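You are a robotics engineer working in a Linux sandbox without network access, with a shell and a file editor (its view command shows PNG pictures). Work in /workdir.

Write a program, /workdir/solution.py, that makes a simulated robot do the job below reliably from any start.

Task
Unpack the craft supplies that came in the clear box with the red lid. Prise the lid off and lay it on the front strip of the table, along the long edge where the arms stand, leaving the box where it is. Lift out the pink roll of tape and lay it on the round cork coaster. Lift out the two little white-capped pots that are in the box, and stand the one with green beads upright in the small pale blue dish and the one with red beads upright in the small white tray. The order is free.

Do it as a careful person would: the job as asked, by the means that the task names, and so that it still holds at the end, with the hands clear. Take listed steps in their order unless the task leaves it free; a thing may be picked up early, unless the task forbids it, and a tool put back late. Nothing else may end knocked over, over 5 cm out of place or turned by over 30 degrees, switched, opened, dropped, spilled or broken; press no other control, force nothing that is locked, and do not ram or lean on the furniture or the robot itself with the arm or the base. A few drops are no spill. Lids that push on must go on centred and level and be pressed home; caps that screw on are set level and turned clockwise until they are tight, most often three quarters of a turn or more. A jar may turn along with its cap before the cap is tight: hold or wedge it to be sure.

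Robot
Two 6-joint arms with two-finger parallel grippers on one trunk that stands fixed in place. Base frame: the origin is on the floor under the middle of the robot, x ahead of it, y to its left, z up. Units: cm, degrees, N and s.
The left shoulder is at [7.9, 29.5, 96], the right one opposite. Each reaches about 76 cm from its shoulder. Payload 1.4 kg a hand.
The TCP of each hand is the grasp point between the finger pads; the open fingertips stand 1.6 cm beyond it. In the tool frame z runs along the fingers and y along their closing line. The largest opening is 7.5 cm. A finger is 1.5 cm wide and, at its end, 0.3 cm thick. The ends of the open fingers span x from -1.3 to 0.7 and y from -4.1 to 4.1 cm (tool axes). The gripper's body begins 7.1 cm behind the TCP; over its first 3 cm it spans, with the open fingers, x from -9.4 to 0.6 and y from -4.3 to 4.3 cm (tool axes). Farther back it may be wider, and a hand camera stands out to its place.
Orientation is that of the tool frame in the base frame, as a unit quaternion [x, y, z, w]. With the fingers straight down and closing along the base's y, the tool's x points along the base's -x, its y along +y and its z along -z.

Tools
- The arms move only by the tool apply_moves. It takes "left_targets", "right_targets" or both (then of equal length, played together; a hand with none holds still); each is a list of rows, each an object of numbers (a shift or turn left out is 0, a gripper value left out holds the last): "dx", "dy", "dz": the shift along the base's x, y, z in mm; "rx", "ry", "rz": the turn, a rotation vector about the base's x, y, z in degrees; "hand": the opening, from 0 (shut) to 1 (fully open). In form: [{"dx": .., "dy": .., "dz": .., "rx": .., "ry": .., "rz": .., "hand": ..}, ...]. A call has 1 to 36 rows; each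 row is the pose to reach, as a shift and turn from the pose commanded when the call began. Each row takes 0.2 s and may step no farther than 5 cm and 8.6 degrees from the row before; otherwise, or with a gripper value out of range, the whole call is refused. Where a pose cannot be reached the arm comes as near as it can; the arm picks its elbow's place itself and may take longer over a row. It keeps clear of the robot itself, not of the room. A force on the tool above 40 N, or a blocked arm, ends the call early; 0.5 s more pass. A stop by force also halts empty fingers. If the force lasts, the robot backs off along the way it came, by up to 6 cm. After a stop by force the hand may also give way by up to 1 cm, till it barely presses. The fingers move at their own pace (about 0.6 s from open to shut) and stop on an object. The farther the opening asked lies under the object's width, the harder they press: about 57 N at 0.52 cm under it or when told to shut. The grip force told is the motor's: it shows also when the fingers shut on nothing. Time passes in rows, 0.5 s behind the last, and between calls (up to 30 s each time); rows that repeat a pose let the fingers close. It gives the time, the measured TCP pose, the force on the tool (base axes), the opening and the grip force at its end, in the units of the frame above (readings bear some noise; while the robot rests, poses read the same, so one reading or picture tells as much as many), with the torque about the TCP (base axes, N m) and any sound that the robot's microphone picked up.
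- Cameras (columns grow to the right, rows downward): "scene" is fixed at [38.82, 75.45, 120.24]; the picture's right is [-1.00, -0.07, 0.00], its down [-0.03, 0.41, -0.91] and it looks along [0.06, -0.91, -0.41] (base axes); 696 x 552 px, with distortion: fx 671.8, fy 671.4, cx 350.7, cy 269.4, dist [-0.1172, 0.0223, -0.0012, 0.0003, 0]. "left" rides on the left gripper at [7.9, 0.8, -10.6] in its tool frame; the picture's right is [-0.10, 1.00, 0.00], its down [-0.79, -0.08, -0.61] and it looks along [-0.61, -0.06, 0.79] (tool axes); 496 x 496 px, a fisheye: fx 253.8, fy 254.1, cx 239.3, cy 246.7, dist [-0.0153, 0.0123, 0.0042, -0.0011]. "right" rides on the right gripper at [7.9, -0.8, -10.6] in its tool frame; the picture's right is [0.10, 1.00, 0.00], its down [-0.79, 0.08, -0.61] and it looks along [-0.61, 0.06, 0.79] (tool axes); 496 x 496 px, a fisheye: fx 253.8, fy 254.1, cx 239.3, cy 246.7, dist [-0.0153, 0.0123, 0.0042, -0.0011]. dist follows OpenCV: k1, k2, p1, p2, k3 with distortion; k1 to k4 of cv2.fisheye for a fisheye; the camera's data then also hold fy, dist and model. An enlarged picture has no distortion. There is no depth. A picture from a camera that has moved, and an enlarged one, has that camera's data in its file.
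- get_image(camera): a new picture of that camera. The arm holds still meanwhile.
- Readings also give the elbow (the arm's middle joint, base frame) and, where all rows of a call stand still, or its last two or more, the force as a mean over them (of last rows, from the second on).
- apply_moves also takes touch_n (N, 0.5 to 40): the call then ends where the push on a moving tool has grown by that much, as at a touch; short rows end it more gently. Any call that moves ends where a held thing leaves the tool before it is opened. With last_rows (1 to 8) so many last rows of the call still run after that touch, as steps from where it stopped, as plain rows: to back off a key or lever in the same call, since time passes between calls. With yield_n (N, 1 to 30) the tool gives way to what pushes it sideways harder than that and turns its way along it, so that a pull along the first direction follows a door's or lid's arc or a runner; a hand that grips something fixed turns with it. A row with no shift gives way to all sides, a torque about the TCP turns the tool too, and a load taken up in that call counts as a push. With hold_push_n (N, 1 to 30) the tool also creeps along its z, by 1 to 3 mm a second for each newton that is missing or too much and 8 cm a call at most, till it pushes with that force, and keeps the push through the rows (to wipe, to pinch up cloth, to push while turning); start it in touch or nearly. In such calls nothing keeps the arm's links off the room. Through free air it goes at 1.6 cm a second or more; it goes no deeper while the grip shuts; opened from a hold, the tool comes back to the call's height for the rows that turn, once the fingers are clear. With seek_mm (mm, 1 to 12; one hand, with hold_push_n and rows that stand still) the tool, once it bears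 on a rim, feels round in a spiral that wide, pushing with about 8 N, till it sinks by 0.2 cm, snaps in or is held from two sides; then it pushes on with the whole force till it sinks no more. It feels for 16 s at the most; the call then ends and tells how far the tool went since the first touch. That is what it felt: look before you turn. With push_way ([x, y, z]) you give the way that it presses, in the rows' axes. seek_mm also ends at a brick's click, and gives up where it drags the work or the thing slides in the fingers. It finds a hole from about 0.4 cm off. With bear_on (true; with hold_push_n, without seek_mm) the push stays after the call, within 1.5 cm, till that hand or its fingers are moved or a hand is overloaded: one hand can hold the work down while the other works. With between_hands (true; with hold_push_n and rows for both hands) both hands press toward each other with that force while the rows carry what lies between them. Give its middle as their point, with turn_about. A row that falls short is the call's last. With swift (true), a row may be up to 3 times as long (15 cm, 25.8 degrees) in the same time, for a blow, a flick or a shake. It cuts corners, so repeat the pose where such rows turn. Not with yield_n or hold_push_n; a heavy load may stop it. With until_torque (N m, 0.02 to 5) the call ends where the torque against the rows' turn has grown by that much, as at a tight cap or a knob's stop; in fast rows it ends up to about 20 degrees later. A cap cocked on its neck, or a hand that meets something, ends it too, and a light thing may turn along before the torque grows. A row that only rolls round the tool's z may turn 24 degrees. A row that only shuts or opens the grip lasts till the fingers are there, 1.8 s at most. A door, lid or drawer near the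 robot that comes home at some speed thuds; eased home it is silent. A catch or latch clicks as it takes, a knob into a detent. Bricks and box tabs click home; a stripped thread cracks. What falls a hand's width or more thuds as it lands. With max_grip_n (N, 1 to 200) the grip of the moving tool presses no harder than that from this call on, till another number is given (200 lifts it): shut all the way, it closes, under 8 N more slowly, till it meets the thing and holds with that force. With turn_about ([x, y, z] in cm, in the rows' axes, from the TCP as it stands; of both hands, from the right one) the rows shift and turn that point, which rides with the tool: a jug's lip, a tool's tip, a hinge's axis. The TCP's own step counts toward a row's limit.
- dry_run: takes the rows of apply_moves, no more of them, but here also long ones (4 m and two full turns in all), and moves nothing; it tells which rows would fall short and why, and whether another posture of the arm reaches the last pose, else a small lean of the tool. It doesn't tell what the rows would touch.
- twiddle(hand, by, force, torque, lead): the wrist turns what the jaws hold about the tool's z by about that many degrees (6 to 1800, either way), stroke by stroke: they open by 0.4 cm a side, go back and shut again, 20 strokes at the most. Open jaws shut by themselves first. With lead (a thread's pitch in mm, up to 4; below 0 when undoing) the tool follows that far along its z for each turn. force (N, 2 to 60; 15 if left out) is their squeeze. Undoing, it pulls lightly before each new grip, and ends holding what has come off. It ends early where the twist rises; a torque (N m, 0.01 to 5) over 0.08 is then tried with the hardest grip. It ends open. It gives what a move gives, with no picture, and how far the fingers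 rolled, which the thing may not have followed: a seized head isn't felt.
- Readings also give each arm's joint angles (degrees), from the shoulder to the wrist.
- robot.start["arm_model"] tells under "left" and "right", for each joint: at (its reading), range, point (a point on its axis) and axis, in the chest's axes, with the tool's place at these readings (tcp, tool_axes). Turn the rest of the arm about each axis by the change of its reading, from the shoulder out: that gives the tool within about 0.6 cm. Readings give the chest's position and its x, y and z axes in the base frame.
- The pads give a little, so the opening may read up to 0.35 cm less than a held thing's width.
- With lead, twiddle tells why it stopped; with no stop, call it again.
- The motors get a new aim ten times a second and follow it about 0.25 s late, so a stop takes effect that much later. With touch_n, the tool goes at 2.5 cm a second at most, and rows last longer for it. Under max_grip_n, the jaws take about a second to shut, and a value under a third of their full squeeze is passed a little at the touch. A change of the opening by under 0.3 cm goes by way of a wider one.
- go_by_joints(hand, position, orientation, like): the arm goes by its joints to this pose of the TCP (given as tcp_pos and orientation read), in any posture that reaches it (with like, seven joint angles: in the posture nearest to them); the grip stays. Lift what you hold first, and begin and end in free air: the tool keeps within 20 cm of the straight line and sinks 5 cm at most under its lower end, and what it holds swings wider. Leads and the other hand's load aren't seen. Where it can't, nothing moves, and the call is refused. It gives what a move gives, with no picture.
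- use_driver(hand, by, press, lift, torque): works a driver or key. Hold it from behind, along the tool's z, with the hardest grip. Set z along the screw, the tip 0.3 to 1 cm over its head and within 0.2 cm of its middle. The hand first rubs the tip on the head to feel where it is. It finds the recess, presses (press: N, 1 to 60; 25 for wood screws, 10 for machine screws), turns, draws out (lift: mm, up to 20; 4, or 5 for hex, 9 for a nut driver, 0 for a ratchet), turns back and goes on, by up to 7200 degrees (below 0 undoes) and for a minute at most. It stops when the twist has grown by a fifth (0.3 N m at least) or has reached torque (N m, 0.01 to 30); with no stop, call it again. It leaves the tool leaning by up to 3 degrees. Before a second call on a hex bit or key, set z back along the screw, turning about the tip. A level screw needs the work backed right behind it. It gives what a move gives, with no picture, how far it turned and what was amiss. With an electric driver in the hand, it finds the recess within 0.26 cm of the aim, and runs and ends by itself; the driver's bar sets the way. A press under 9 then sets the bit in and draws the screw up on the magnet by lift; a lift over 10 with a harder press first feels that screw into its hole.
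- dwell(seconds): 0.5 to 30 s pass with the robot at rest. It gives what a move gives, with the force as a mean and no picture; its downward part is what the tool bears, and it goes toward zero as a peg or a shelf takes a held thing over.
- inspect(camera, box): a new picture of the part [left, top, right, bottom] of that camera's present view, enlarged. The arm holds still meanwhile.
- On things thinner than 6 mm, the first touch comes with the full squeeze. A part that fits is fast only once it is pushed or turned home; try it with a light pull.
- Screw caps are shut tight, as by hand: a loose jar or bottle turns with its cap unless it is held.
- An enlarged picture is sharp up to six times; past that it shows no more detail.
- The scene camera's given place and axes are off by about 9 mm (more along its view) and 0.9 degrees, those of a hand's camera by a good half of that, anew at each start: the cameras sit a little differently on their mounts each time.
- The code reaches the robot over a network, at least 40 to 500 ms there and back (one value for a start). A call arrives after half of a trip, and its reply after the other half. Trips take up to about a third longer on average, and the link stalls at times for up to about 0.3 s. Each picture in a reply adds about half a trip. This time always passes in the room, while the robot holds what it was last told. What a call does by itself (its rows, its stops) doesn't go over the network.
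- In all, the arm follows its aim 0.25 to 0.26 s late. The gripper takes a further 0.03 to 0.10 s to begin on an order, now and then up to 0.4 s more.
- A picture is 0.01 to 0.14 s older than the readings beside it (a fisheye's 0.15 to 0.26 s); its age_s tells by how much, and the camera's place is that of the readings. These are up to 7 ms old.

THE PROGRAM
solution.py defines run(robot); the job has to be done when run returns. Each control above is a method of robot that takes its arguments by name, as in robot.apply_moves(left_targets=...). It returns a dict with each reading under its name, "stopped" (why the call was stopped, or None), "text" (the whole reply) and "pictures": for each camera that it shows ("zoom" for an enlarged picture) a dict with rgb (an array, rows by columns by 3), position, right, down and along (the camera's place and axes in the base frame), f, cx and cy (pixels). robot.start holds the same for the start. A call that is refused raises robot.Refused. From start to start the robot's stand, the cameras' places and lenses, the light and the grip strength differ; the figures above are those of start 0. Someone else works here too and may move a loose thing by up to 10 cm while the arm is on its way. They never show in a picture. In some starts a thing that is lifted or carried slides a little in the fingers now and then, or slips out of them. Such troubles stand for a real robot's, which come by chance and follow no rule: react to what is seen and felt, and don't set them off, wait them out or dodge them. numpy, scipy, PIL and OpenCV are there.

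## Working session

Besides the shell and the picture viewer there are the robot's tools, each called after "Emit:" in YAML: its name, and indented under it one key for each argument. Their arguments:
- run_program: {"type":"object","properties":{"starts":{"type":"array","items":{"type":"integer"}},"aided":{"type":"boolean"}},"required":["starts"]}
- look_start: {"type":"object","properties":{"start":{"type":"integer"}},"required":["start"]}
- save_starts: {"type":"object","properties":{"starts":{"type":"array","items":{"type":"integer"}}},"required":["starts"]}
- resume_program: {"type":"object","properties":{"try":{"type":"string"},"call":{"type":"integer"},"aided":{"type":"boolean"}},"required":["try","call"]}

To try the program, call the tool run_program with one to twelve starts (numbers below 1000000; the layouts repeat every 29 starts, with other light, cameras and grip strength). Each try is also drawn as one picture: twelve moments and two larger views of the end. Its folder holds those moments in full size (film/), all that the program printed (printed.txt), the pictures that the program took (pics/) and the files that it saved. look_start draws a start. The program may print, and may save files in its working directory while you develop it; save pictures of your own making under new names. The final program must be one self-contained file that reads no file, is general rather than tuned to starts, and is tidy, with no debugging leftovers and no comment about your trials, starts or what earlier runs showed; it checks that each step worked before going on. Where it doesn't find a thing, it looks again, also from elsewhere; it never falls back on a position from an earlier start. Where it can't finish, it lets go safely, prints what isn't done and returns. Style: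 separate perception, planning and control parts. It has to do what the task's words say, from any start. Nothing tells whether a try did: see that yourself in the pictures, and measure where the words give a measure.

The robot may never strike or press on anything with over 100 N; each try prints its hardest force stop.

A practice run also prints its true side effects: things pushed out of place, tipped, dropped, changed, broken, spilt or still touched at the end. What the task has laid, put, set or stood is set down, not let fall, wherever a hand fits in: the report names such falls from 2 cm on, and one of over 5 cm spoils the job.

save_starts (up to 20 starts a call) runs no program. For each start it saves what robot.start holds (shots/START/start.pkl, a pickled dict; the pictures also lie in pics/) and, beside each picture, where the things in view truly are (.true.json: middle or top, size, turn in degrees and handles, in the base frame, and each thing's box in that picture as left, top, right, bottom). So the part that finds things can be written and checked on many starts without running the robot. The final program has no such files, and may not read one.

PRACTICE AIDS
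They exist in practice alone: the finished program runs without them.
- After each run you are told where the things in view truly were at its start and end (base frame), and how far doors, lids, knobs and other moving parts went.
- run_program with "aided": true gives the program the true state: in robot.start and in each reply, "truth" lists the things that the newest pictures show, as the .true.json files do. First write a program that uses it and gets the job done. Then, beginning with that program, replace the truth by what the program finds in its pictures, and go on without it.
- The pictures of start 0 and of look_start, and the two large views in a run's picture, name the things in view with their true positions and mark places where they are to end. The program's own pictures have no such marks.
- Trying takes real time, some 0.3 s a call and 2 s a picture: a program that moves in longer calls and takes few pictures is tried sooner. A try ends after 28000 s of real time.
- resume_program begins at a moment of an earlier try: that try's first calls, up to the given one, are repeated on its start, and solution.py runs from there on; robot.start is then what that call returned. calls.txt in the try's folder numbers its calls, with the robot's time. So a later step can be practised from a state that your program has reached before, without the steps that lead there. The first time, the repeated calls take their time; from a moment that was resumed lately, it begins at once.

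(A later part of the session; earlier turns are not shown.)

```bash
cd /workdir; cat src/4_plan.py src/5_job.py
```

```text
# ======================================================================================
# Planning
# ======================================================================================

FINGERS_DOWN = np.diag([-1.0, 1.0, -1.0])


def pointing(yaw, tilt):
    """Fingers down, leaning out by `tilt` toward `yaw`, and closing across that way."""
    return yawed(yaw) @ turn([0, -tilt, 0]) @ FINGERS_DOWN


def tool_at(point, axes, tool_point=TIP):
    return Pose(point - axes @ tool_point, axes)


def rest_pose(arm):
    return Pose(arm.shoulder * [1, 1, 0] + [22, 3 * arm.side, arm.shoulder[2] + 4], pointing(0, 0))


def lookout(arm, target, height, tilt=20, yaw=None):
    """A pose over the target from which the camera sees it clear of the fingers, or None."""
    outward = heading(target - arm.shoulder)
    for back in (0, 5, 10, 15):
        spot = target + height * UP - yawed(outward) @ [back, 0, 0]
        for lean in range(tilt, 50, 5):
            pose = tool_at(spot, pointing(outward / 2 if yaw is None else yaw, lean))
            if arm.reaches(pose):
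                return pose
    return None


PRISE_OPENING = 4.6
PRISE_LEVEL = -1.0                   # of the fingertips, from the lid's middle: just under its edge
PRISE_WEIGHT = 3.0                   # with which each bears down, so that the box can't roll


def lever_tip(arm):
    """The inner edge of the lower fingertip of a hand that comes from its side of the box."""
    return TIP + [0, arm.side * PRISE_OPENING / 2, 0]


def lever_pose(arm, lid, out, up, pitch):
    """That fingertip beside the lid's long side, `out` and `up` from the lid's middle."""
    axes = lid.R @ turn([-arm.side * (90 - pitch), 0, 0]) @ FINGERS_DOWN
    return tool_at(lid @ [0, arm.side * out, up], axes, lever_tip(arm))


@dataclass
class Grasp:
    arm: Arm
    hold: Pose           # the tool in the frame of the thing, turned by `yaw`
    yaw: float
    opening: float

    def at(self, point):
        return Pose(point, yawed(self.yaw)) @ self.hold

    @property
    def foot(self):
        """The pose of the held thing."""
        return self.arm.pose @ self.hold.inv()


def plan_lid_grasp(arms, lid):
    """A pinch of the raised rim from above, on the arm's own side of the lid."""
    for reserve, tilt in product((2.0, 1.0), range(0, 31, 5)):
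        for arm in sorted(arms, key=lambda arm: apart(arm.shoulder, lid.p)):
            hold = tool_at(np.array([0, arm.side * LID_RIM, LID_RECESS]), pointing(0, tilt))
            grasp = Grasp(arm, hold, wrap(lid.yaw, 180), 2.5)
            if arm.reaches(grasp.at(lid.p), grasp.at(lid.p).raised(5), reserve=reserve):
                return grasp
    return None


def lid_spots(edge, grasp):
    """Places for the held lid on the front strip, lengthwise along the edge, nearest first."""
    side = grasp.arm.side
    spots = [edge @ Pose([LID_HALF[1] + 2.2, side * offset, LID_LYING], yawed(-90 * side)) for offset in range(19, 40, 4)]
    return [spot for spot in spots if grasp.arm.reaches(spot @ grasp.hold, (spot @ grasp.hold).raised(3))]


def gripper_points(arm, opening):
    """Points on the hull of the fingers, the gripper's body and the camera, in the tool frame."""
    points = [[x, side * (opening / 2 + thick), TIP[2] - d]
              for d in np.arange(0, 8.1, 0.5) for side in (1, -1) for thick in (0, 0.3 + 0.32 * d)
              for x in np.linspace(0.7, -0.5 - 0.72 * d, 3)]
    points += [[x, y, z] for x in (0.6, -4.4, -9.4) for y in np.linspace(-4.3, 4.3, 5) for z in (-7.1, -10)]
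    points += [[7.9 + x, 0.8 * arm.side + y, -10.6 + z] for x in (-1.5, 1.5) for y in (-1.5, 1.5) for z in (-1.5, 1.5)]
    return np.array(points)


def room_to_box(points, box):
    """How far the points stay from the walls of the open box."""
    local = box.inv() @ points
    height = np.clip(local[:, 2] / BOX_HEIGHT, 0, 1)
    corner = np.abs(local[:, :2]) - np.c_[4.6 + 0.6 * height, 1.1 + 0.5 * height]
    outward = np.linalg.norm(np.maximum(corner, 0), axis=1) + np.minimum(corner.max(1), 0) - 2.4
    sideways = np.maximum(-outward, outward - 0.5)
    return float(np.maximum(sideways, local[:, 2] - BOX_HEIGHT).min())


def room_to_thing(points, name, foot):
    radius, height = body_of(name).max(0)[[0, 2]]
    offset = points - foot
    return float(np.maximum(np.hypot(offset[:, 0], offset[:, 1]) - radius, offset[:, 2] - height).min())


def room(grasp, foot, name, scene):
    """The least clearance of the open hand round a thing and on its way up from there.
    Brushing the box's wall does less harm than meeting another thing, and counts for less."""
    points = grasp.at(foot) @ gripper_points(grasp.arm, grasp.opening)
    points = np.vstack([points + lift * UP for lift in (0, 1.5, 3)])
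    return min([room_to_box(points, scene["box"]) + 0.6]
               + [room_to_thing(points, other, scene[other].p) for other in PLACES
                  if other != name and other in scene])


def plan_release(grasp, name, foot, scene, reserves=(1.0, 0.5, 0.0)):
    """The grasp, turned so that the held thing can be set down with its foot there; or None."""
    outward = heading(foot - grasp.arm.shoulder)
    for reserve in reserves:
        for yaw in sorted(outward + np.arange(-90, 91, 10), key=lambda yaw: abs(yaw - 0.8 * outward)):
            turned = replace(grasp, yaw=yaw)
            if (room(turned, foot, name, scene) > 0.8 + 0.5 * reserve
                    and grasp.arm.reaches(turned.at(foot), turned.at(foot).raised(2), reserve=reserve)):
                return turned
    return None


def plan_grasp(arms, name, places, scene):
    """The grasp with most room that also lets the same hand set the thing down at these places.

    A pot is taken by its cap. The open fingers don't fit round the tape in the box,
    so it is taken by its wall, with one finger in the hole.
    """
    foot, options = scene[name].p, []
    for arm in arms:
        outward = heading(foot - arm.shoulder)
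        for yaw in wrap(scene["box"].yaw, 15) + np.arange(-105, 106, 15):
            for tilt in range(15, 46, 5):
                if name in POTS:
                    holds = [tool_at((POT_HEIGHT - CAP_HEIGHT / 2) * UP, pointing(0, tilt), np.array([-0.6, 0, 0.2]))]
                else:
                    holds = [tool_at(np.array([0, side * 1.6, 0.35]), pointing(0, tilt)) for side in (1, -1)]
                for hold in holds:
                    grasp = Grasp(arm, hold, yaw, 4.2 if name in POTS else 2.5)
                    free = min(room(grasp, foot, name, scene), 0.8 if name in POTS else 1.4)
                    if free > 0.3:
                        options.append((free - 0.012 * tilt - 0.001 * abs(yaw - outward), grasp))
    options.sort(key=lambda option: -option[0])
    for reserve in (1.0, 0.4):
        hopeless = set()
        for _, grasp in options:
            key, pose = (grasp.arm, tuple(grasp.hold.p)), grasp.at(foot)
            if key not in hopeless and grasp.arm.reaches(pose, pose.raised(4), reserve=reserve):
                if all(plan_release(grasp, name, scene.floor(scene[place].p), scene, [reserve]) for place in places):
                    return grasp
                hopeless.add(key)
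    return None


# ======================================================================================
# The job
# ======================================================================================

class Trouble(Exception):
    """A step did not work."""


TITLES = {"red": "pot of red beads", "green": "pot of green beads", "tape": "roll of tape"}


class Worker:
    """Moves that both halves of the job use."""

    TRAVEL_HEIGHT = 12.0             # of the tool over the table: a held pot then clears the box

    def __init__(self, rig, scene):
        self.rig, self.arms, self.scene = rig, rig.arms, scene

    def persist(self, troubles):
        """Take step after step till nothing is left to do or too many have gone wrong."""
        for _ in range(troubles + 6):
            try:
                if not self.step():
                    return
            except (Trouble, self.rig.robot.Refused) as trouble:
                print("A step failed:", trouble)
                for arm in self.arms:
                    with suppress(Trouble, self.rig.robot.Refused):
                        self.rise(arm)
                troubles -= 1
                if not troubles:
                    return

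    def clear_hands(self):
        for arm in self.arms:
            with suppress(Trouble, self.rig.robot.Refused):
                self.rest(arm)

    def move_both(self, goals, **options):
        stopped = self.rig.move(goals, **options)
        if stopped:
            raise Trouble(stopped)

    def move(self, arm, goal, **options):
        self.move_both({arm: goal}, **options)

    def rise(self, arm):
        missing = self.scene.table + self.TRAVEL_HEIGHT - arm.pose.p[2]
        if missing > 0.8:
            self.move(arm, arm.pose.raised(missing), step=1.5)

    def travel(self, arm, goal, opening=None, step=2.5, exact=False):
        """With the other arm out of the way: up, over the things on the table, and down."""
        for other in self.arms:
            if other is not arm:
                self.rest(other)
        if apart(arm.pose.p, goal.p) > 2.5 or np.linalg.norm(arm.pose.twist_to(goal)[3:]) > 15:
            self.rise(arm)
            missing = self.scene.table + self.TRAVEL_HEIGHT - goal.p[2]
            if missing > 0.8:
                self.move(arm, goal.raised(missing), step=step, opening=opening)
        self.move(arm, goal, step=step, opening=opening, exact=exact)

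    def rest(self, arm):
        if apart(arm.pose.p, rest_pose(arm).p) > 4:
            self.rise(arm)
            self.move(arm, rest_pose(arm))

    def set_down(self, arm, goal):
        """Sink slowly a little past the goal, so that the load is borne, and stop pressing."""
        self.move(arm, goal.raised(-0.4), step=0.4, touching=True)
        note("set", arm.pose.p - goal.p)
        self.move(arm, arm.pose, touching=True)

    def lookouts(self, near, arms):
        """Bring a hand's camera over a place, then over others round it, one after another."""
        for offset in ([0, 0, 0], [14, 4, 0], [10, -14, 0], [10, 18, 0], [-4, -18, 0], [-4, 18, 0]):
            target = np.r_[near[:2], self.scene.table] + offset
            for arm in sorted(arms, key=lambda arm: apart(arm.shoulder, target)):
                pose = lookout(arm, target, 17)
                if pose:
                    self.travel(arm, pose)
                    yield arm
                    break


class LidWork(Worker):
    """Prises the lid off and lays it on the front strip."""

    def __init__(self, rig, scene):
        super().__init__(rig, scene)
        self.edge = None
        self.pushes = [22, 25, 28, 28]

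    @property
    def lid(self):
        return self.scene["lid"]

    @property
    def loose(self):
        """The lid pops as it comes loose, and snaps if it is pressed home again."""
        return [sound for sound in self.rig.sounds if sound in ("pop", "snap")][-1:] == ["pop"]

    def see(self, arm):
        """A view in which the lid was found, or None."""
        view = self.rig.look(arm)
        seen = self.scene.see_lid(arm, view, self.loose)
        note("look", arm.name, ["lid"] * seen)
        return view if seen else None

    def search(self):
        for arm in self.lookouts(self.lid.p, self.arms):
            view = self.see(arm)
            if view:
                return view
        raise Trouble("the lid is nowhere to be seen")

    def levers(self, out, up, pitch):
        return {arm: lever_pose(arm, self.lid, out, up, pitch) for arm in self.arms}

    def close_in(self):
        """Bring both hands beside the lid by stages, fingers toward it, and look at each stage."""
        for arm in self.arms:
            self.rise(arm)
        for out, up, pitch in ((10, 8, 28), (8, 3.2, 21), (6.5, 1.2, 16)):
            aim, above = self.lid, self.levers(10, 8, 45)
            self.move_both(self.levers(out, up, pitch), opening=PRISE_OPENING)
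            seen = [self.see(arm) for arm in self.arms]
            if up < 8 and not (all(seen) and apart(self.lid.p, aim.p) < 2.5):
                self.move_both(above)
                self.search()
                raise Trouble("the lid was not where it was expected")

    def prise(self):
        """Set a fingertip of each hand against the box's wall under the lid's edge, and tip the
        hands up: the fingers lever the lid off while their tips hold the box down between them."""
        self.close_in()
        lid, push = self.lid, self.pushes.pop(0) if len(self.pushes) > 1 else self.pushes[0]
        drift = dict.fromkeys(self.arms, 0.0)

        def tips():
            return np.array([lid.inv() @ (arm.pose @ lever_tip(arm)) for arm in self.arms])

        def press(shares, pitches):
            commands = {}
            for arm in self.arms:
                path = [lever_pose(arm, lid @ Pose([-share * drift[arm], 0, 0]), BOX_WALL, PRISE_LEVEL, pitch)
                        for share, pitch in zip(shares, pitches)]
                forces = [lid.R @ [0, -arm.side * push * share, -PRISE_WEIGHT * share ** 2] for share in shares]
                commands[arm] = arm.commands(path, [(force, lever_tip(arm)) for force in forces])
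            stopped = self.rig.play(commands)
            note("press", pitches[-1], stopped, tips().ravel(), self.rig.sounds)
            return stopped

        pitch, ramp = 14, np.linspace(0, 1, 7)[1:]
        try:
            self.move_both(self.levers(5.6, -1.5, pitch), exact=True)
            self.move_both(self.levers(4.5, -1.5, pitch), step=0.4, touching=True)
            self.move_both(self.levers(4.3, PRISE_LEVEL, pitch), step=0.3, touching=True)
            note("under", tips().ravel())
            stopped = press(ramp, [pitch] * 6)
            set_at = tips()
            while pitch < (41 if self.loose else 55) and not stopped and np.ptp((tips() - set_at)[:, 2]) < 0.9:
                for arm, tip in zip(self.arms, tips()):
                    drift[arm] += 0.7 * tip[0]
                stopped = press([1] * 6, pitch + 7 * ramp)
                pitch += 7
            if not stopped:
                press(1 - ramp, [pitch] * 6)
        finally:
            self.rig.move(self.levers(6.5, -1.0, pitch), step=0.3)
            self.move_both(self.levers(10, 8, 45))

    def find_spot(self, grasp):
        """Look at the table's front edge, and choose a free place along it."""
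        arm = grasp.arm
        for back, aside in ((9, 13), (5, 20), (14, 16)):
            over = self.scene["box"].p + [-back, aside * arm.side, 16]
            self.travel(arm, tool_at(over, pointing(0, 5)), grasp.opening)
            view = self.see(arm) or self.rig.look(arm)
            self.edge = find_front_edge(view, self.scene["box"].p, self.scene.table) or self.edge
            for spot in lid_spots(self.edge, grasp) if self.edge else []:
                if is_bare(view, spot.raised(-LID_LYING), LID_HALF[:2] + 1.2):
                    return spot
        raise Trouble("no free place was seen on the table's front strip")

    def lift(self):
        """Pinch the lid's rim and lift it. Returns the grasp and where the lid is to go."""
        grasp = plan_lid_grasp(self.arms, self.lid)
        if grasp is None:
            raise Trouble("the lid is out of reach")
        arm, spot = grasp.arm, self.find_spot(grasp)
        for height in (5, 1.5):
            aim = self.lid
            self.travel(arm, (aim @ grasp.hold).raised(height), grasp.opening, exact=height < 2)
            seen = self.see(arm)
            if not seen:
                self.search()
            if not seen or apart(self.lid.p, aim.p) > 2.5:
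                raise Trouble("the lid was not where it was expected")
        pose = self.lid @ grasp.hold
        self.move(arm, pose.raised(0.9), exact=True)
        self.move(arm, pose.raised(-0.15), step=0.4, touching=True)
        note("lid down", arm.pose.p - pose.p)
        self.rig.grip(arm, 0)
        note("lid grip", arm.opening, self.rig.sounds)
        if not self.loose or not 0.7 < arm.opening < 1.6:
            self.rig.grip(arm, grasp.opening)
            raise Trouble("the lid's rim was missed" if self.loose else "the lid snapped home again")
        self.move(arm, pose.raised(2.8), step=0.4)
        return grasp, spot

    def lay(self):
        grasp, spot = self.lift()
        arm, pose = grasp.arm, spot @ grasp.hold
        try:
            if self.scene.lid_on_box:
                self.move(arm, (self.lid @ Pose([0, 13 * arm.side, 2.8])) @ grasp.hold, step=1.5)
            self.move(arm, pose.raised(2.2), step=1.5)
            self.move(arm, pose.raised(1.0), step=1)
            self.set_down(arm, pose.raised(-0.2))
        finally:
            self.scene.put("lid", grasp.foot, LID_LYING, [1, 1, 5])
            self.rig.grip(arm, grasp.opening)
        self.move(arm, arm.pose.raised(7), step=1.5)
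        if not self.see(arm):
            self.search()
        note("lid laid", self.edge.inv() @ self.lid.p)

    def undone(self):
        laid = not self.scene.lid_on_box and self.edge and LID_HALF[1] < (self.edge.inv() @ self.lid.p)[0] < LID_HALF[1] + 5
        return [] if laid else ["lid on the front strip"]

    def step(self):
        if not self.undone():
            return False
        if self.scene.lid_on_box and not self.loose:
            self.prise()
            if not self.loose:
                raise Trouble("the lid has not come loose")
        else:
            self.lay()
        return True


class Unpacking(Worker):
    """Takes the pots and the tape out of the box and sets them down at their places."""

    def __init__(self, rig, scene):
        super().__init__(rig, scene)
        self.held = None             # the name of what is in a hand, and the grasp
        self.unsure = set(SHAPES) - {"box"}      # what has to be seen (again) before it counts
        self.beads_seen = False
        self.tries = dict.fromkeys(PLACES, 0)

    def look(self, arm, wanted=()):
        view, name = self.rig.look(arm), None
        if self.held:
            name, grasp = self.held
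            view.hide(grasp.foot @ body_of(name, 0.4))
        first = not all(pot in self.scene for pot in POTS)
        seen = self.scene.update(arm, view, wanted, name)
        note("look", arm.name, sorted(seen))
        self.unsure -= seen
        if first and set(POTS) <= seen:
            green, red = (beads(view, self.scene[pot].p, self.scene.colour(view))[0] for pot in POTS)
            if green > red:
                self.scene.swap_pots()
        return seen

    def survey(self, names):
        """Look from above, and then from elsewhere, till all these things have been seen."""
        missing = set(names)
        near = np.mean([self.scene[name if name in self.scene else "box"].p for name in names], axis=0)
        for arm in self.lookouts(near, [self.held[1].arm] if self.held else self.arms):
            missing -= self.look(arm, missing)
            if not missing:
                return
        raise Trouble("not seen: " + ", ".join(sorted(missing)))

    def approach(self, name, plan, heights):
        """Come down over a thing by stages, looking at each, and follow it if it has been moved.
        The hand's shadow may hide a pot's cap at the last stage."""
        for _ in range(4):
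            grasp = plan()
            if grasp is None:
                raise Trouble(f"no way to reach the {name}")
            note("plan", name, grasp.arm.name, grasp.yaw, np.degrees(np.arccos(-grasp.hold.R[2, 2])))
            for height in heights:
                aim, first = self.scene.floor(self.scene[name].p), height == heights[0]
                self.travel(grasp.arm, grasp.at(aim).raised(height), None if self.held else grasp.opening, exact=not first)
                seen = name in self.look(grasp.arm, [name] if first else [])
                if not seen and (first or name not in POTS):
                    self.survey([name])
                    break
                if apart(self.scene[name].p, aim) > (1.8 if first else 1.0):
                    break
            else:
                return grasp
        raise Trouble(f"could not settle over the {name}")

    def pick_up(self, name):
        low = 3.8 if name in POTS else 7.2
        own = [PLACES[name]]
        either = [PLACES[pot] for pot in POTS] if name in POTS and not self.beads_seen else own
        grasp = self.approach(name, lambda: plan_grasp(self.arms, name, either, self.scene)
                              or plan_grasp(self.arms, name, own, self.scene), (low + 4, low))
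        arm, pose = grasp.arm, grasp.at(self.scene[name].p)
        self.move(arm, pose.raised(low), exact=True)
        self.move(arm, pose, step=0.8, touching=True)
        note("down", arm.pose.p - pose.p, "room", room(grasp, self.scene[name].p, name, self.scene))
        if arm.pose.p[2] - pose.p[2] > 0.9:
            raise Trouble(f"the fingers met something on their way down to the {name}")
        self.rig.grip(arm, 0, 14)
        note("grip", arm.opening)
        self.held = name, replace(grasp, hold=Pose(self.scene[name].p, yawed(grasp.yaw)).inv() @ Pose(arm.pose.p, pose.R))
        if not self.holding:
            raise Trouble(f"the fingers missed the {name}")
        self.move(arm, arm.pose.raised(self.scene.table + 7.6 - self.scene[name].p[2]), step=1, exact=True)

    @property
    def holding(self):
        name, grasp = self.held
        return 2.4 < grasp.arm.opening < 3.4 if name in POTS else 0.4 < grasp.arm.opening < 1.5

    def check_beads(self):
        """Through the box's wall the beads' colour is faint, but in the hand it is plain."""
        name, grasp = self.held
        view = self.rig.look(grasp.arm)
        redness = beads(view, grasp.foot.p, self.scene.colour(view))[0]
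        note("beads", name, redness)
        seen = "red" if redness > 0.11 else "green"
        self.beads_seen = True
        if seen != name:
            self.scene.swap_pots()
            self.held = seen, grasp

    def put_down(self):
        name, grasp = self.held
        place = PLACES[name]
        grasp = self.approach(place, lambda: plan_release(grasp, name, self.scene.floor(self.scene[place].p), self.scene), (7.3, 3))
        foot = self.scene.floor(self.scene[place].p)
        self.move(grasp.arm, grasp.at(foot).raised(1.3), step=1, exact=True)
        if not self.holding:
            raise Trouble(f"the {name} has slipped from the fingers")
        note("over", name, place)
        self.set_down(grasp.arm, grasp.at(foot))
        self.let_go()
        self.look(grasp.arm)

    def let_go(self):
        """Open the fingers and rise. Should the thing cling to a finger, strip it off on its floor."""
        (name, grasp), arm = self.held, self.held[1].arm
        foot, pose = grasp.foot, arm.pose
        self.scene.put(name, foot, self.scene.level(foot.p), [0.5, 0.5, 0])
        self.held = None
        self.unsure.add(name)
        self.rig.grip(arm, grasp.opening + 0.6 * (name in POTS))
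        for depth in (1.0, 1.5, 2.0):
            before, body = self.rig.look(arm), grasp.foot @ body_of(name)
            self.move(arm, pose.raised(1.8), step=0.6, touching=True)
            alike = likeness(before, self.rig.look(arm), body)
            note("cling", alike, arm.pose.p - pose.p)
            if alike < 0.75:
                break
            self.move(arm, pose.raised(-depth), step=0.4, touching=True)
        self.move(arm, pose.raised(8), step=1.5)

    def put_back(self):
        """Set the held thing down where it was taken from, or just let go if it is lost."""
        name, grasp = self.held
        if self.holding:
            self.travel(grasp.arm, grasp.at(self.scene[name].p).raised(7.3))
            self.look(grasp.arm)
            for height in (7.3, 1.3):
                self.move(grasp.arm, grasp.at(self.scene[name].p).raised(height), step=1, exact=True)
            self.set_down(grasp.arm, grasp.at(self.scene[name].p))
            self.let_go()
        else:
            self.held = None
            self.rig.grip(grasp.arm, grasp.opening)

    def transfer(self, name):
        self.tries[name] += 1
        try:
            self.pick_up(name)
            if name in POTS:
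                self.check_beads()
            self.put_down()
        except Trouble:
            self.unsure |= set(PLACES)
            raise
        finally:
            if self.held:
                self.put_back()

    def in_place(self, name):
        return not {name, PLACES[name]} & self.unsure and self.scene.holder(self.scene[name].p) == PLACES[name]

    def undone(self):
        return [f"{TITLES[name]} at the {place}" for name, place in PLACES.items() if not self.in_place(name)]

    def step(self):
        """Move the next thing. After the last one, all are looked at once more."""
        if self.unsure:
            with suppress(Trouble):
                self.survey(self.unsure)
        ready = [name for name in PLACES if not self.in_place(name) and not {name, PLACES[name]} & self.unsure]
        if ready:
            self.transfer(min(ready, key=self.tries.get))
            if all(self.scene.holder(self.scene[name].p) == PLACES[name] for name in PLACES if name in self.scene):
                self.unsure = set(SHAPES) - {"box"}
        elif self.unsure:
            raise Trouble("not seen: " + ", ".join(sorted(self.unsure)))
        return bool(ready)


def first_sight(rig):
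    """Calibrate the hands' cameras and find the lid on its box, from elsewhere if need be.
    Returns the scene, or None."""
    pictures = rig.robot.start["pictures"]
    for arm in rig.arms:
        mount, error = fit_camera_mount(pictures[arm.name], arm.reading, arm.opening)
        note("mount", mount.p, error)
        arm.mount = mount if error < 0.6 else Pose()
    shoulder = rig.arms[0].shoulder[2]
    for ahead, aside in ((10, -8), (18, 8), (0, 5), (0, 0)):
        views = [View(pictures["scene"])] + [arm.view(pictures[arm.name]) for arm in rig.arms]
        lids = [lid.pose for lid in (find_lid_below(view, shoulder) for view in views) if lid]
        if lids:
            scene = Scene(rig.belief, Pose(np.median([lid.p for lid in lids], axis=0), lids[-1].R))
            for arm in rig.arms:
                scene.see_lid(arm, arm.view(pictures[arm.name]), loose=False)
            return scene
        rig.move({arm: Pose(rest_pose(arm).p + [ahead, aside * arm.side, 0], pointing(0, 15)) for arm in rig.arms})
        pictures = {camera: rig.picture(camera) for camera in ("scene", *SIDES)}
    return None


def run(robot):
    rig = Rig(robot)
    scene = first_sight(rig)
    if scene is None:
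        print("Nothing is done: the box with the red lid was not found.")
        return
    note("hook", rig, scene)
    lid_work, unpacking = LidWork(rig, scene), Unpacking(rig, scene)
    lid_work.persist(8)
    if not scene.lid_on_box:
        unpacking.persist(10)
    unpacking.clear_hands()
    left = lid_work.undone() + unpacking.undone()
    print("Not done: " + ", ".join(left) if left else "All is done.")
```

```bash
cd /workdir; cat src/2_see.py src/2b_table.py
```

```text
# ======================================================================================
# Perception
# ======================================================================================

class View:
    """A picture with its camera. `fix` moves the camera from its given to its estimated place."""

    def __init__(self, picture, fix=Pose()):
        self.rgb = np.asarray(picture["rgb"], np.float32)
        self.pose = fix @ Pose(picture["position"], frame_of([picture[axis] for axis in ("right", "down", "along")]))
        self.focal = np.array([picture["f"], picture.get("fy", picture["f"])], float)
        self.centre = np.array([picture["cx"], picture["cy"]], float)
        self.fisheye = picture.get("model") == "fisheye"
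        self.dist = np.array(picture.get("dist", np.zeros(5)), float)
        self.clear = np.ones(self.rgb.shape[:2], np.uint8)
        self.tones = {}

    def tone(self, shape):
        if shape not in self.tones:
            self.tones[shape] = shape.tone(self.rgb, 0.9)
        return self.tones[shape]

    @property
    def eye(self):
        return self.pose.p

    def project(self, points):
        c = (np.asarray(points, float) - self.eye) @ self.pose.R
        if self.fisheye:
            r = np.hypot(c[..., :1], c[..., 1:2]) + 1e-12
            t = np.arctan2(r, c[..., 2:])
            xy = c[..., :2] * t * np.polyval(np.r_[self.dist[::-1], 1], t * t) / r
        else:
            k1, k2, p1, p2, k3 = self.dist
            x, y = np.moveaxis(np.clip(c[..., :2] / np.maximum(c[..., 2:], 1e-3), -1.2, 1.2), -1, 0)
            rr = x * x + y * y
            grow = 1 + rr * (k1 + rr * (k2 + rr * k3))
            xy = np.stack([x * grow + 2 * p1 * x * y + p2 * (rr + 2 * x * x),
                           y * grow + 2 * p2 * x * y + p1 * (rr + 2 * y * y)], -1)
        return xy * self.focal + self.centre

    def rays(self, pixels):
        xy = (np.asarray(pixels, float) - self.centre) / self.focal
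        if self.fisheye:
            t = r = np.linalg.norm(xy, axis=1) + 1e-12
            for _ in range(6):
                t = r / np.polyval(np.r_[self.dist[::-1], 1], t * t)
            c = np.c_[xy * (np.sin(t) / r)[:, None], np.cos(t)]
        else:
            c = unit(np.c_[cv2.undistortPoints(xy[:, None], np.eye(3), self.dist)[:, 0], np.ones(len(xy))])
        return c @ self.pose.R.T

    def on_plane(self, pixels, z):
        rays = self.rays(pixels)
        return self.eye + rays * ((z - self.eye[2]) / np.minimum(rays[:, 2], -1e-3))[:, None]

    def edge(self, points, ways):
        """Pixels of a contour and their outward normals; it runs anticlockwise to the eye."""
        pixels = self.project(points)
        way = unit(self.project(points + 0.02 * ways) - pixels)
        return pixels, np.stack([-way[..., 1], way[..., 0]], -1)

    def shows(self, pixels):
        return sample(self.clear, pixels, cv2.BORDER_CONSTANT) > 0.99

    def hide(self, points):
        """Mark whatever lies behind the hull of these points as telling nothing."""
        cv2.fillConvexPoly(self.clear, cv2.convexHull(self.project(points).round().astype(np.int32)), 0)

    def hide_gripper(self, tool, opening):
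        """Mark the gripper, and the dark corners of the fisheye, as telling nothing."""
        self.clear[:] = 0
        cv2.circle(self.clear, tuple(int(c) for c in self.centre), int(1.06 * self.focal[0]), 1, -1)
        shapes = [np.array([[0.6, y, z] for y, z in ((-8, -6), (8, -6), (8, -10), (-8, -10))]) + [[-6, 0, 0]]]
        for side in (1, -1):
            finger = np.vstack([FINGER_OUTLINE, [[-7, 0, -7], [-7, 4, -8], [0.9, 3.5, -7.5]]])
            shapes.append((finger + [0, opening / 2, 0]) * [1, side, 1])
        for shape in shapes:
            outline = self.project(tool @ along(np.vstack([shape, shape[:1]]), 0.3)[0]).round().astype(np.int32)
            cv2.fillPoly(self.clear, [outline], 0)
            cv2.polylines(self.clear, [outline], True, 0, 5)
        self.clear[int(self.project(tool @ [-6, 0, -6])[1]):] = 0


def sample(image, pixels, border=cv2.BORDER_REPLICATE):
    pixels = np.asarray(pixels, np.float32)
    grid = pixels.reshape(-1 if pixels.ndim < 3 else len(pixels), 1 if pixels.ndim < 3 else -1, 2)
    values = cv2.remap(image.astype(np.float32), grid, None, cv2.INTER_LINEAR, borderMode=border)
    return values.reshape(pixels.shape[:-1] + image.shape[2:])


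def blur(image, sigma):
    return cv2.GaussianBlur(image, (0, 0), sigma)


def strongest(image, pixels, normals, reach, rim=False):
    """Along each normal, where the image falls most steeply (or peaks most sharply), and how much."""
    offsets = np.arange(-reach - 1, reach + 1.01, 0.5)
    profile = sample(image, pixels[:, None] + normals[:, None] * offsets[:, None])
    response = profile[:, 2:-2] - (profile[:, :-4] + profile[:, 4:]) / 2 if rim else profile[:, 1:-3] - profile[:, 3:-1]
    k = np.clip(response.argmax(1), 1, response.shape[1] - 2)
    before, peak, after = (response[np.arange(len(k)), k + d] for d in (-1, 0, 1))
    fine = np.clip(0.5 * (before - after) / np.minimum(before - 2 * peak + after, -1e-9), -1, 1)
    return pixels + normals * (offsets[k + 2] + 0.5 * fine)[:, None], peak


def fit_camera_mount(picture, tool, opening):
    """How the hand's camera truly sits, from where it sees its own fingers.

    Returns the correction in the tool frame and the fit's error in pixels.
    """
    view = View(picture, tool.inv())
    parts = [along(((FINGER_OUTLINE + [0, opening / 2, 0]) * [1, side, 1])[::side], 0.25) for side in (1, -1)]
    points, ways = (np.vstack(part) for part in zip(*parts))
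    given = view.pose
    image = blur(view.rgb[..., 0], 0.8)

    def seen_with(x):
        view.pose = given.nudged(x)
        return view.edge(points, ways)

    pixels, normals = seen_with(np.zeros(6))
    shifts = np.mgrid[-28:29:2, -28:29:2].reshape(2, -1).T
    level = np.log(blur(image, 1.5) + 10)
    contrast = sample(level, pixels + 3 * normals + shifts[:, None]) - sample(level, pixels - 3 * normals + shifts[:, None])
    rough = pixels + shifts[np.clip(contrast, -0.4, 0.4).mean(1).argmax()]
    x = least_squares(lambda x: np.r_[0.2 * (seen_with(x)[0] - rough).ravel(), x / 0.3], np.zeros(6)).x
    for reach in (8, 6, 4, 3, 2):
        pixels, normals = seen_with(x)
        found, _ = strongest(-image, pixels, normals, reach)
        fit = least_squares(lambda x: np.r_[((seen_with(x)[0] - found) * normals).sum(1) / 0.6, x / 0.35],
                            x, loss="soft_l1")
        x = fit.x
    seen_with(x)
    return view.pose @ given.inv(), 0.6 * float(np.median(np.abs(fit.fun[:-6])))


class Sighting:
    """A thing's pose as a view shows it. Subclasses tell by how many pixels a pose misses its edges."""

    def __init__(self, view, pose, oblong=True):
        self.view, self.pose, self.oblong = view, pose, oblong
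        self.level = 0.0             # the height over the table at which the thing must be
        self.wobble = np.array([0.04, 0.04, 0.06, 0.5, 0.5, 0.5 if oblong else 100])     # how it may differ from that

    def fit(self, guess, spread, scale=0.7):
        """Fit the pose to the edges, within about `spread` of the guess. Large misses count for less."""
        def residuals(twist):
            misses = self.misses(guess.nudged(twist)) / scale
            return np.r_[misses / (1 + misses * misses) ** 0.3, twist / spread]

        self.pose = guess.nudged(least_squares(residuals, guess.twist_to(self.pose), x_scale=[1, 1, 1, 5, 5, 5],
                                               max_nfev=20, ftol=1e-3).x)

    def equations(self):
        """Slopes and misses such that `slopes @ twist + misses` is unit noise for the twist to the true pose.
        Neighbouring edge points err alike, and blur may make the whole outline swell or shrink."""
        misses = self.misses(self.pose)
        slopes = [(self.misses(self.pose.nudged(0.02 * twist)) - misses) / 0.02 for twist in np.eye(6)]
        weights = 1 / (1 + misses * misses)
        system = np.array([*slopes, misses]).T
        system -= 0.7 * np.average(system, axis=0, weights=weights)
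        system = np.linalg.qr(system * np.sqrt(60 * weights / len(weights))[:, None], mode="r")
        return system[:6, :6], system[:6, 6]


# ---- The lid -------------------------------------------------------------------------

def red_patches(view):
    """Masks of the larger red patches, largest first."""
    rgb = blur(view.rgb, 0.7)
    r, g, b = np.moveaxis(rgb, -1, 0)
    red = (r - g - np.abs(g - b)) / (r + g + b + 30) > 0.12
    _, labels, stats, _ = cv2.connectedComponentsWithStats(red.astype(np.uint8))
    return [labels == k for k in 1 + np.argsort(-stats[1:, cv2.CC_STAT_AREA])[:4]
            if stats[k, cv2.CC_STAT_AREA] > 500]


def free_outline(view, mask, count=250, reach=3.0):
    """Sub-pixel points of a red patch's outline, where it lies before a lighter ground."""
    contour = max(cv2.findContours(mask.astype(np.uint8), cv2.RETR_EXTERNAL, cv2.CHAIN_APPROX_NONE)[0], key=len)
    contour = gaussian_filter1d(contour[:, 0].astype(float), 1.5, axis=0, mode="wrap")
    way = unit(np.roll(contour, -2, 0) - np.roll(contour, 2, 0))
    every = max(1, len(contour) // count)
    pixels, normals = contour[::every], np.c_[-way[:, 1], way[:, 0]][::every]
    offsets = np.linspace(-reach, reach, 25)
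    profile = sample(view.rgb, pixels[:, None] + normals[:, None] * offsets[:, None])
    inner, outer = profile[:, :3].mean(1), profile[:, -3:].mean(1)
    step = outer - inner
    crossed = ((profile - inner[:, None]) * step[:, None]).sum(2) / ((step * step).sum(1) + 1e-6)[:, None]
    pixels = pixels + normals * (reach * 25 / 24 * (1 - 2 * np.clip(crossed, 0, 1).mean(1)))[:, None]
    lighter = outer.sum(1) > 0.95 * inner.sum(1)
    neutral = (outer[:, 0] - outer[:, 1]) / (outer.sum(1) + 30) < 0.08
    return pixels[lighter & neutral & view.shows(pixels)]


def outside_hull(points, corners):
    hull = corners[cv2.convexHull(corners.astype(np.float32), returnPoints=False)[:, 0]]
    sides = np.roll(hull, -1, 0) - hull
    normals = unit(np.c_[sides[:, 1], -sides[:, 0]])
    return (points @ normals.T - (hull * normals).sum(1)).max(1)


class LidSighting(Sighting):
    """The lid, by its outline against what lies behind it."""

    def __init__(self, view, pose, pixels):
        super().__init__(view, pose)
        rays = view.rays(pixels) @ view.pose.R
        self.axes = Rotation.align_vectors([rays.mean(0)], [UP])[0].as_matrix()
        rays = rays @ self.axes
        flat, to_pixels = rays[:, :2] / rays[:, 2:], np.abs(rays[:, 2]) ** 1.5 * view.focal[0]
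        outermost = outside_hull(flat, flat) * to_pixels > -5        # glare may have eaten into the patch
        self.flat, self.to_pixels = flat[outermost], to_pixels[outermost]

    def misses(self, pose):
        parts = [(self.view.pose.inv() @ pose) @ part @ self.axes for part in LID_PARTS]
        gaps = [outside_hull(self.flat, part[:, :2] / np.maximum(part[:, 2:], 0.5)) for part in parts]
        return np.min(gaps, 0) * self.to_pixels


def find_lid(view, height, near=None):
    """A sighting of the lid at about this height, or None. `near` is where it is expected."""
    for mask in red_patches(view):
        pixels = free_outline(view, mask)
        if len(pixels) < 60:
            continue
        guesses = [] if near is None else [near]
        top = view.on_plane(np.argwhere(mask)[::7, ::-1], height + LID_HALF[2] / 2)
        middle, size, angle = cv2.minAreaRect(top[:, :2].astype(np.float32))
        if 9 < max(size) < 32:
            guesses.append(Pose([*middle, height], yawed(wrap(angle + (90 if size[1] > size[0] else 0), 180))))
        for guess in guesses:
            lid = LidSighting(view, guess, pixels)
            for scale in (5, 0.7):
                lid.fit(guess, np.array([3, 3, 1.5, 3, 3, 10]), scale)
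            whole = np.ptp(view.project(lid.pose @ LID_PARTS[0]), axis=0).max()
            if (np.mean(np.abs(lid.misses(lid.pose)) < 1) > 0.7 and np.ptp(pixels, axis=0).max() > 0.6 * whole
                    and abs(lid.pose.p[2] - height) < 4 and lid.pose.R[2, 2] > 0.97):
                return lid
    return None


def find_lid_below(view, ceiling):
    """A sighting of the lid when its height is not known yet, or None."""
    for height in ceiling - np.arange(5, 45, 5):
        lid = find_lid(view, height)
        if lid:
            for _ in range(2):
                lid = find_lid(view, lid.pose.p[2], lid.pose) or lid
            return lid
    return None


# ---- The table -----------------------------------------------------------------------

class Overhead:
    """A view redrawn to scale as if from straight above, for things at one height.
    Rows run along x and columns along y."""

    def __init__(self, view, centre, half, z, cell):
        self.cell, self.z = cell, z
        self.xs, self.ys = (c + np.arange(-h, h, cell) for c, h in zip(centre[:2], np.broadcast_to(half, 2)))
        self.points = np.stack([*np.meshgrid(self.xs, self.ys, indexing="ij"),
                                np.full((len(self.xs), len(self.ys)), z)], -1)
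        pixels = view.project(self.points)
        self.rgb, self.shown = sample(view.rgb, pixels), view.shows(pixels)

    def pixels(self, points):
        return (np.asarray(points)[..., 1::-1] - [self.ys[0], self.xs[0]]) / self.cell


def chroma(rgb):
    return rgb / (rgb.sum(-1, keepdims=True) + 1e-3)


def table_colour(view, near, z):
    """The table's colour in this view: that of the lighter half of what lies round a place."""
    above = Overhead(view, near, 14, z, 0.4)
    rgb = above.rgb[above.shown] if above.shown.any() else view.rgb.reshape(-1, 3)
    return np.median(rgb[rgb.sum(1) >= np.median(rgb.sum(1))], axis=0)


def bare_table(above, colour):
    """Where an overhead picture shows nothing but the table, lit or shaded."""
    rgb = cv2.medianBlur(above.rgb, 5) / colour
    return (np.abs(chroma(rgb) - 1 / 3).sum(-1) < 0.07) & (rgb.mean(-1) > 0.4)


def find_front_edge(view, box, z):
    """A frame on the table's near edge, abreast of the box and with x into the table, or None."""
    above = Overhead(view, box - [16, 0, 0], (24, 36), z, 0.2)
    bare = bare_table(above, table_colour(view, box, z))
    evidence = np.where(above.shown, bare - 0.5, 0).astype(np.float32)
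    depths, offsets = np.arange(-34, -4, 0.2), np.arange(-34, 34, 0.5)
    best, edge = 0.3, None
    for angle in np.arange(-15, 15.1, 1.0):
        lines = Pose(box, yawed(angle)) @ np.stack(np.broadcast_arrays(depths[:, None], offsets, 0), -1)
        profile = sample(evidence, above.pixels(lines), cv2.BORDER_CONSTANT).mean(1)
        rise = np.convolve(profile, np.r_[np.ones(8), -np.ones(8)] / 8, "same")
        if rise.max() > best:
            best = rise.max()
            edge = Pose([*box[:2], z], yawed(angle)) @ Pose([depths[rise.argmax()] - 0.1, 0, 0])
    return edge


def is_bare(view, spot, half):
    """Whether the view shows a rectangle of the table to be free."""
    above = Overhead(view, spot.p, max(half) + 3, spot.p[2], 0.2)
    inside = (np.abs((spot.inv() @ above.points)[..., :2]) < half).all(-1)
    taken = ~bare_table(above, table_colour(view, spot.p, spot.p[2])) & above.shown
    return above.shown[inside].mean() > 0.7 and taken[inside].mean() < 0.01
```

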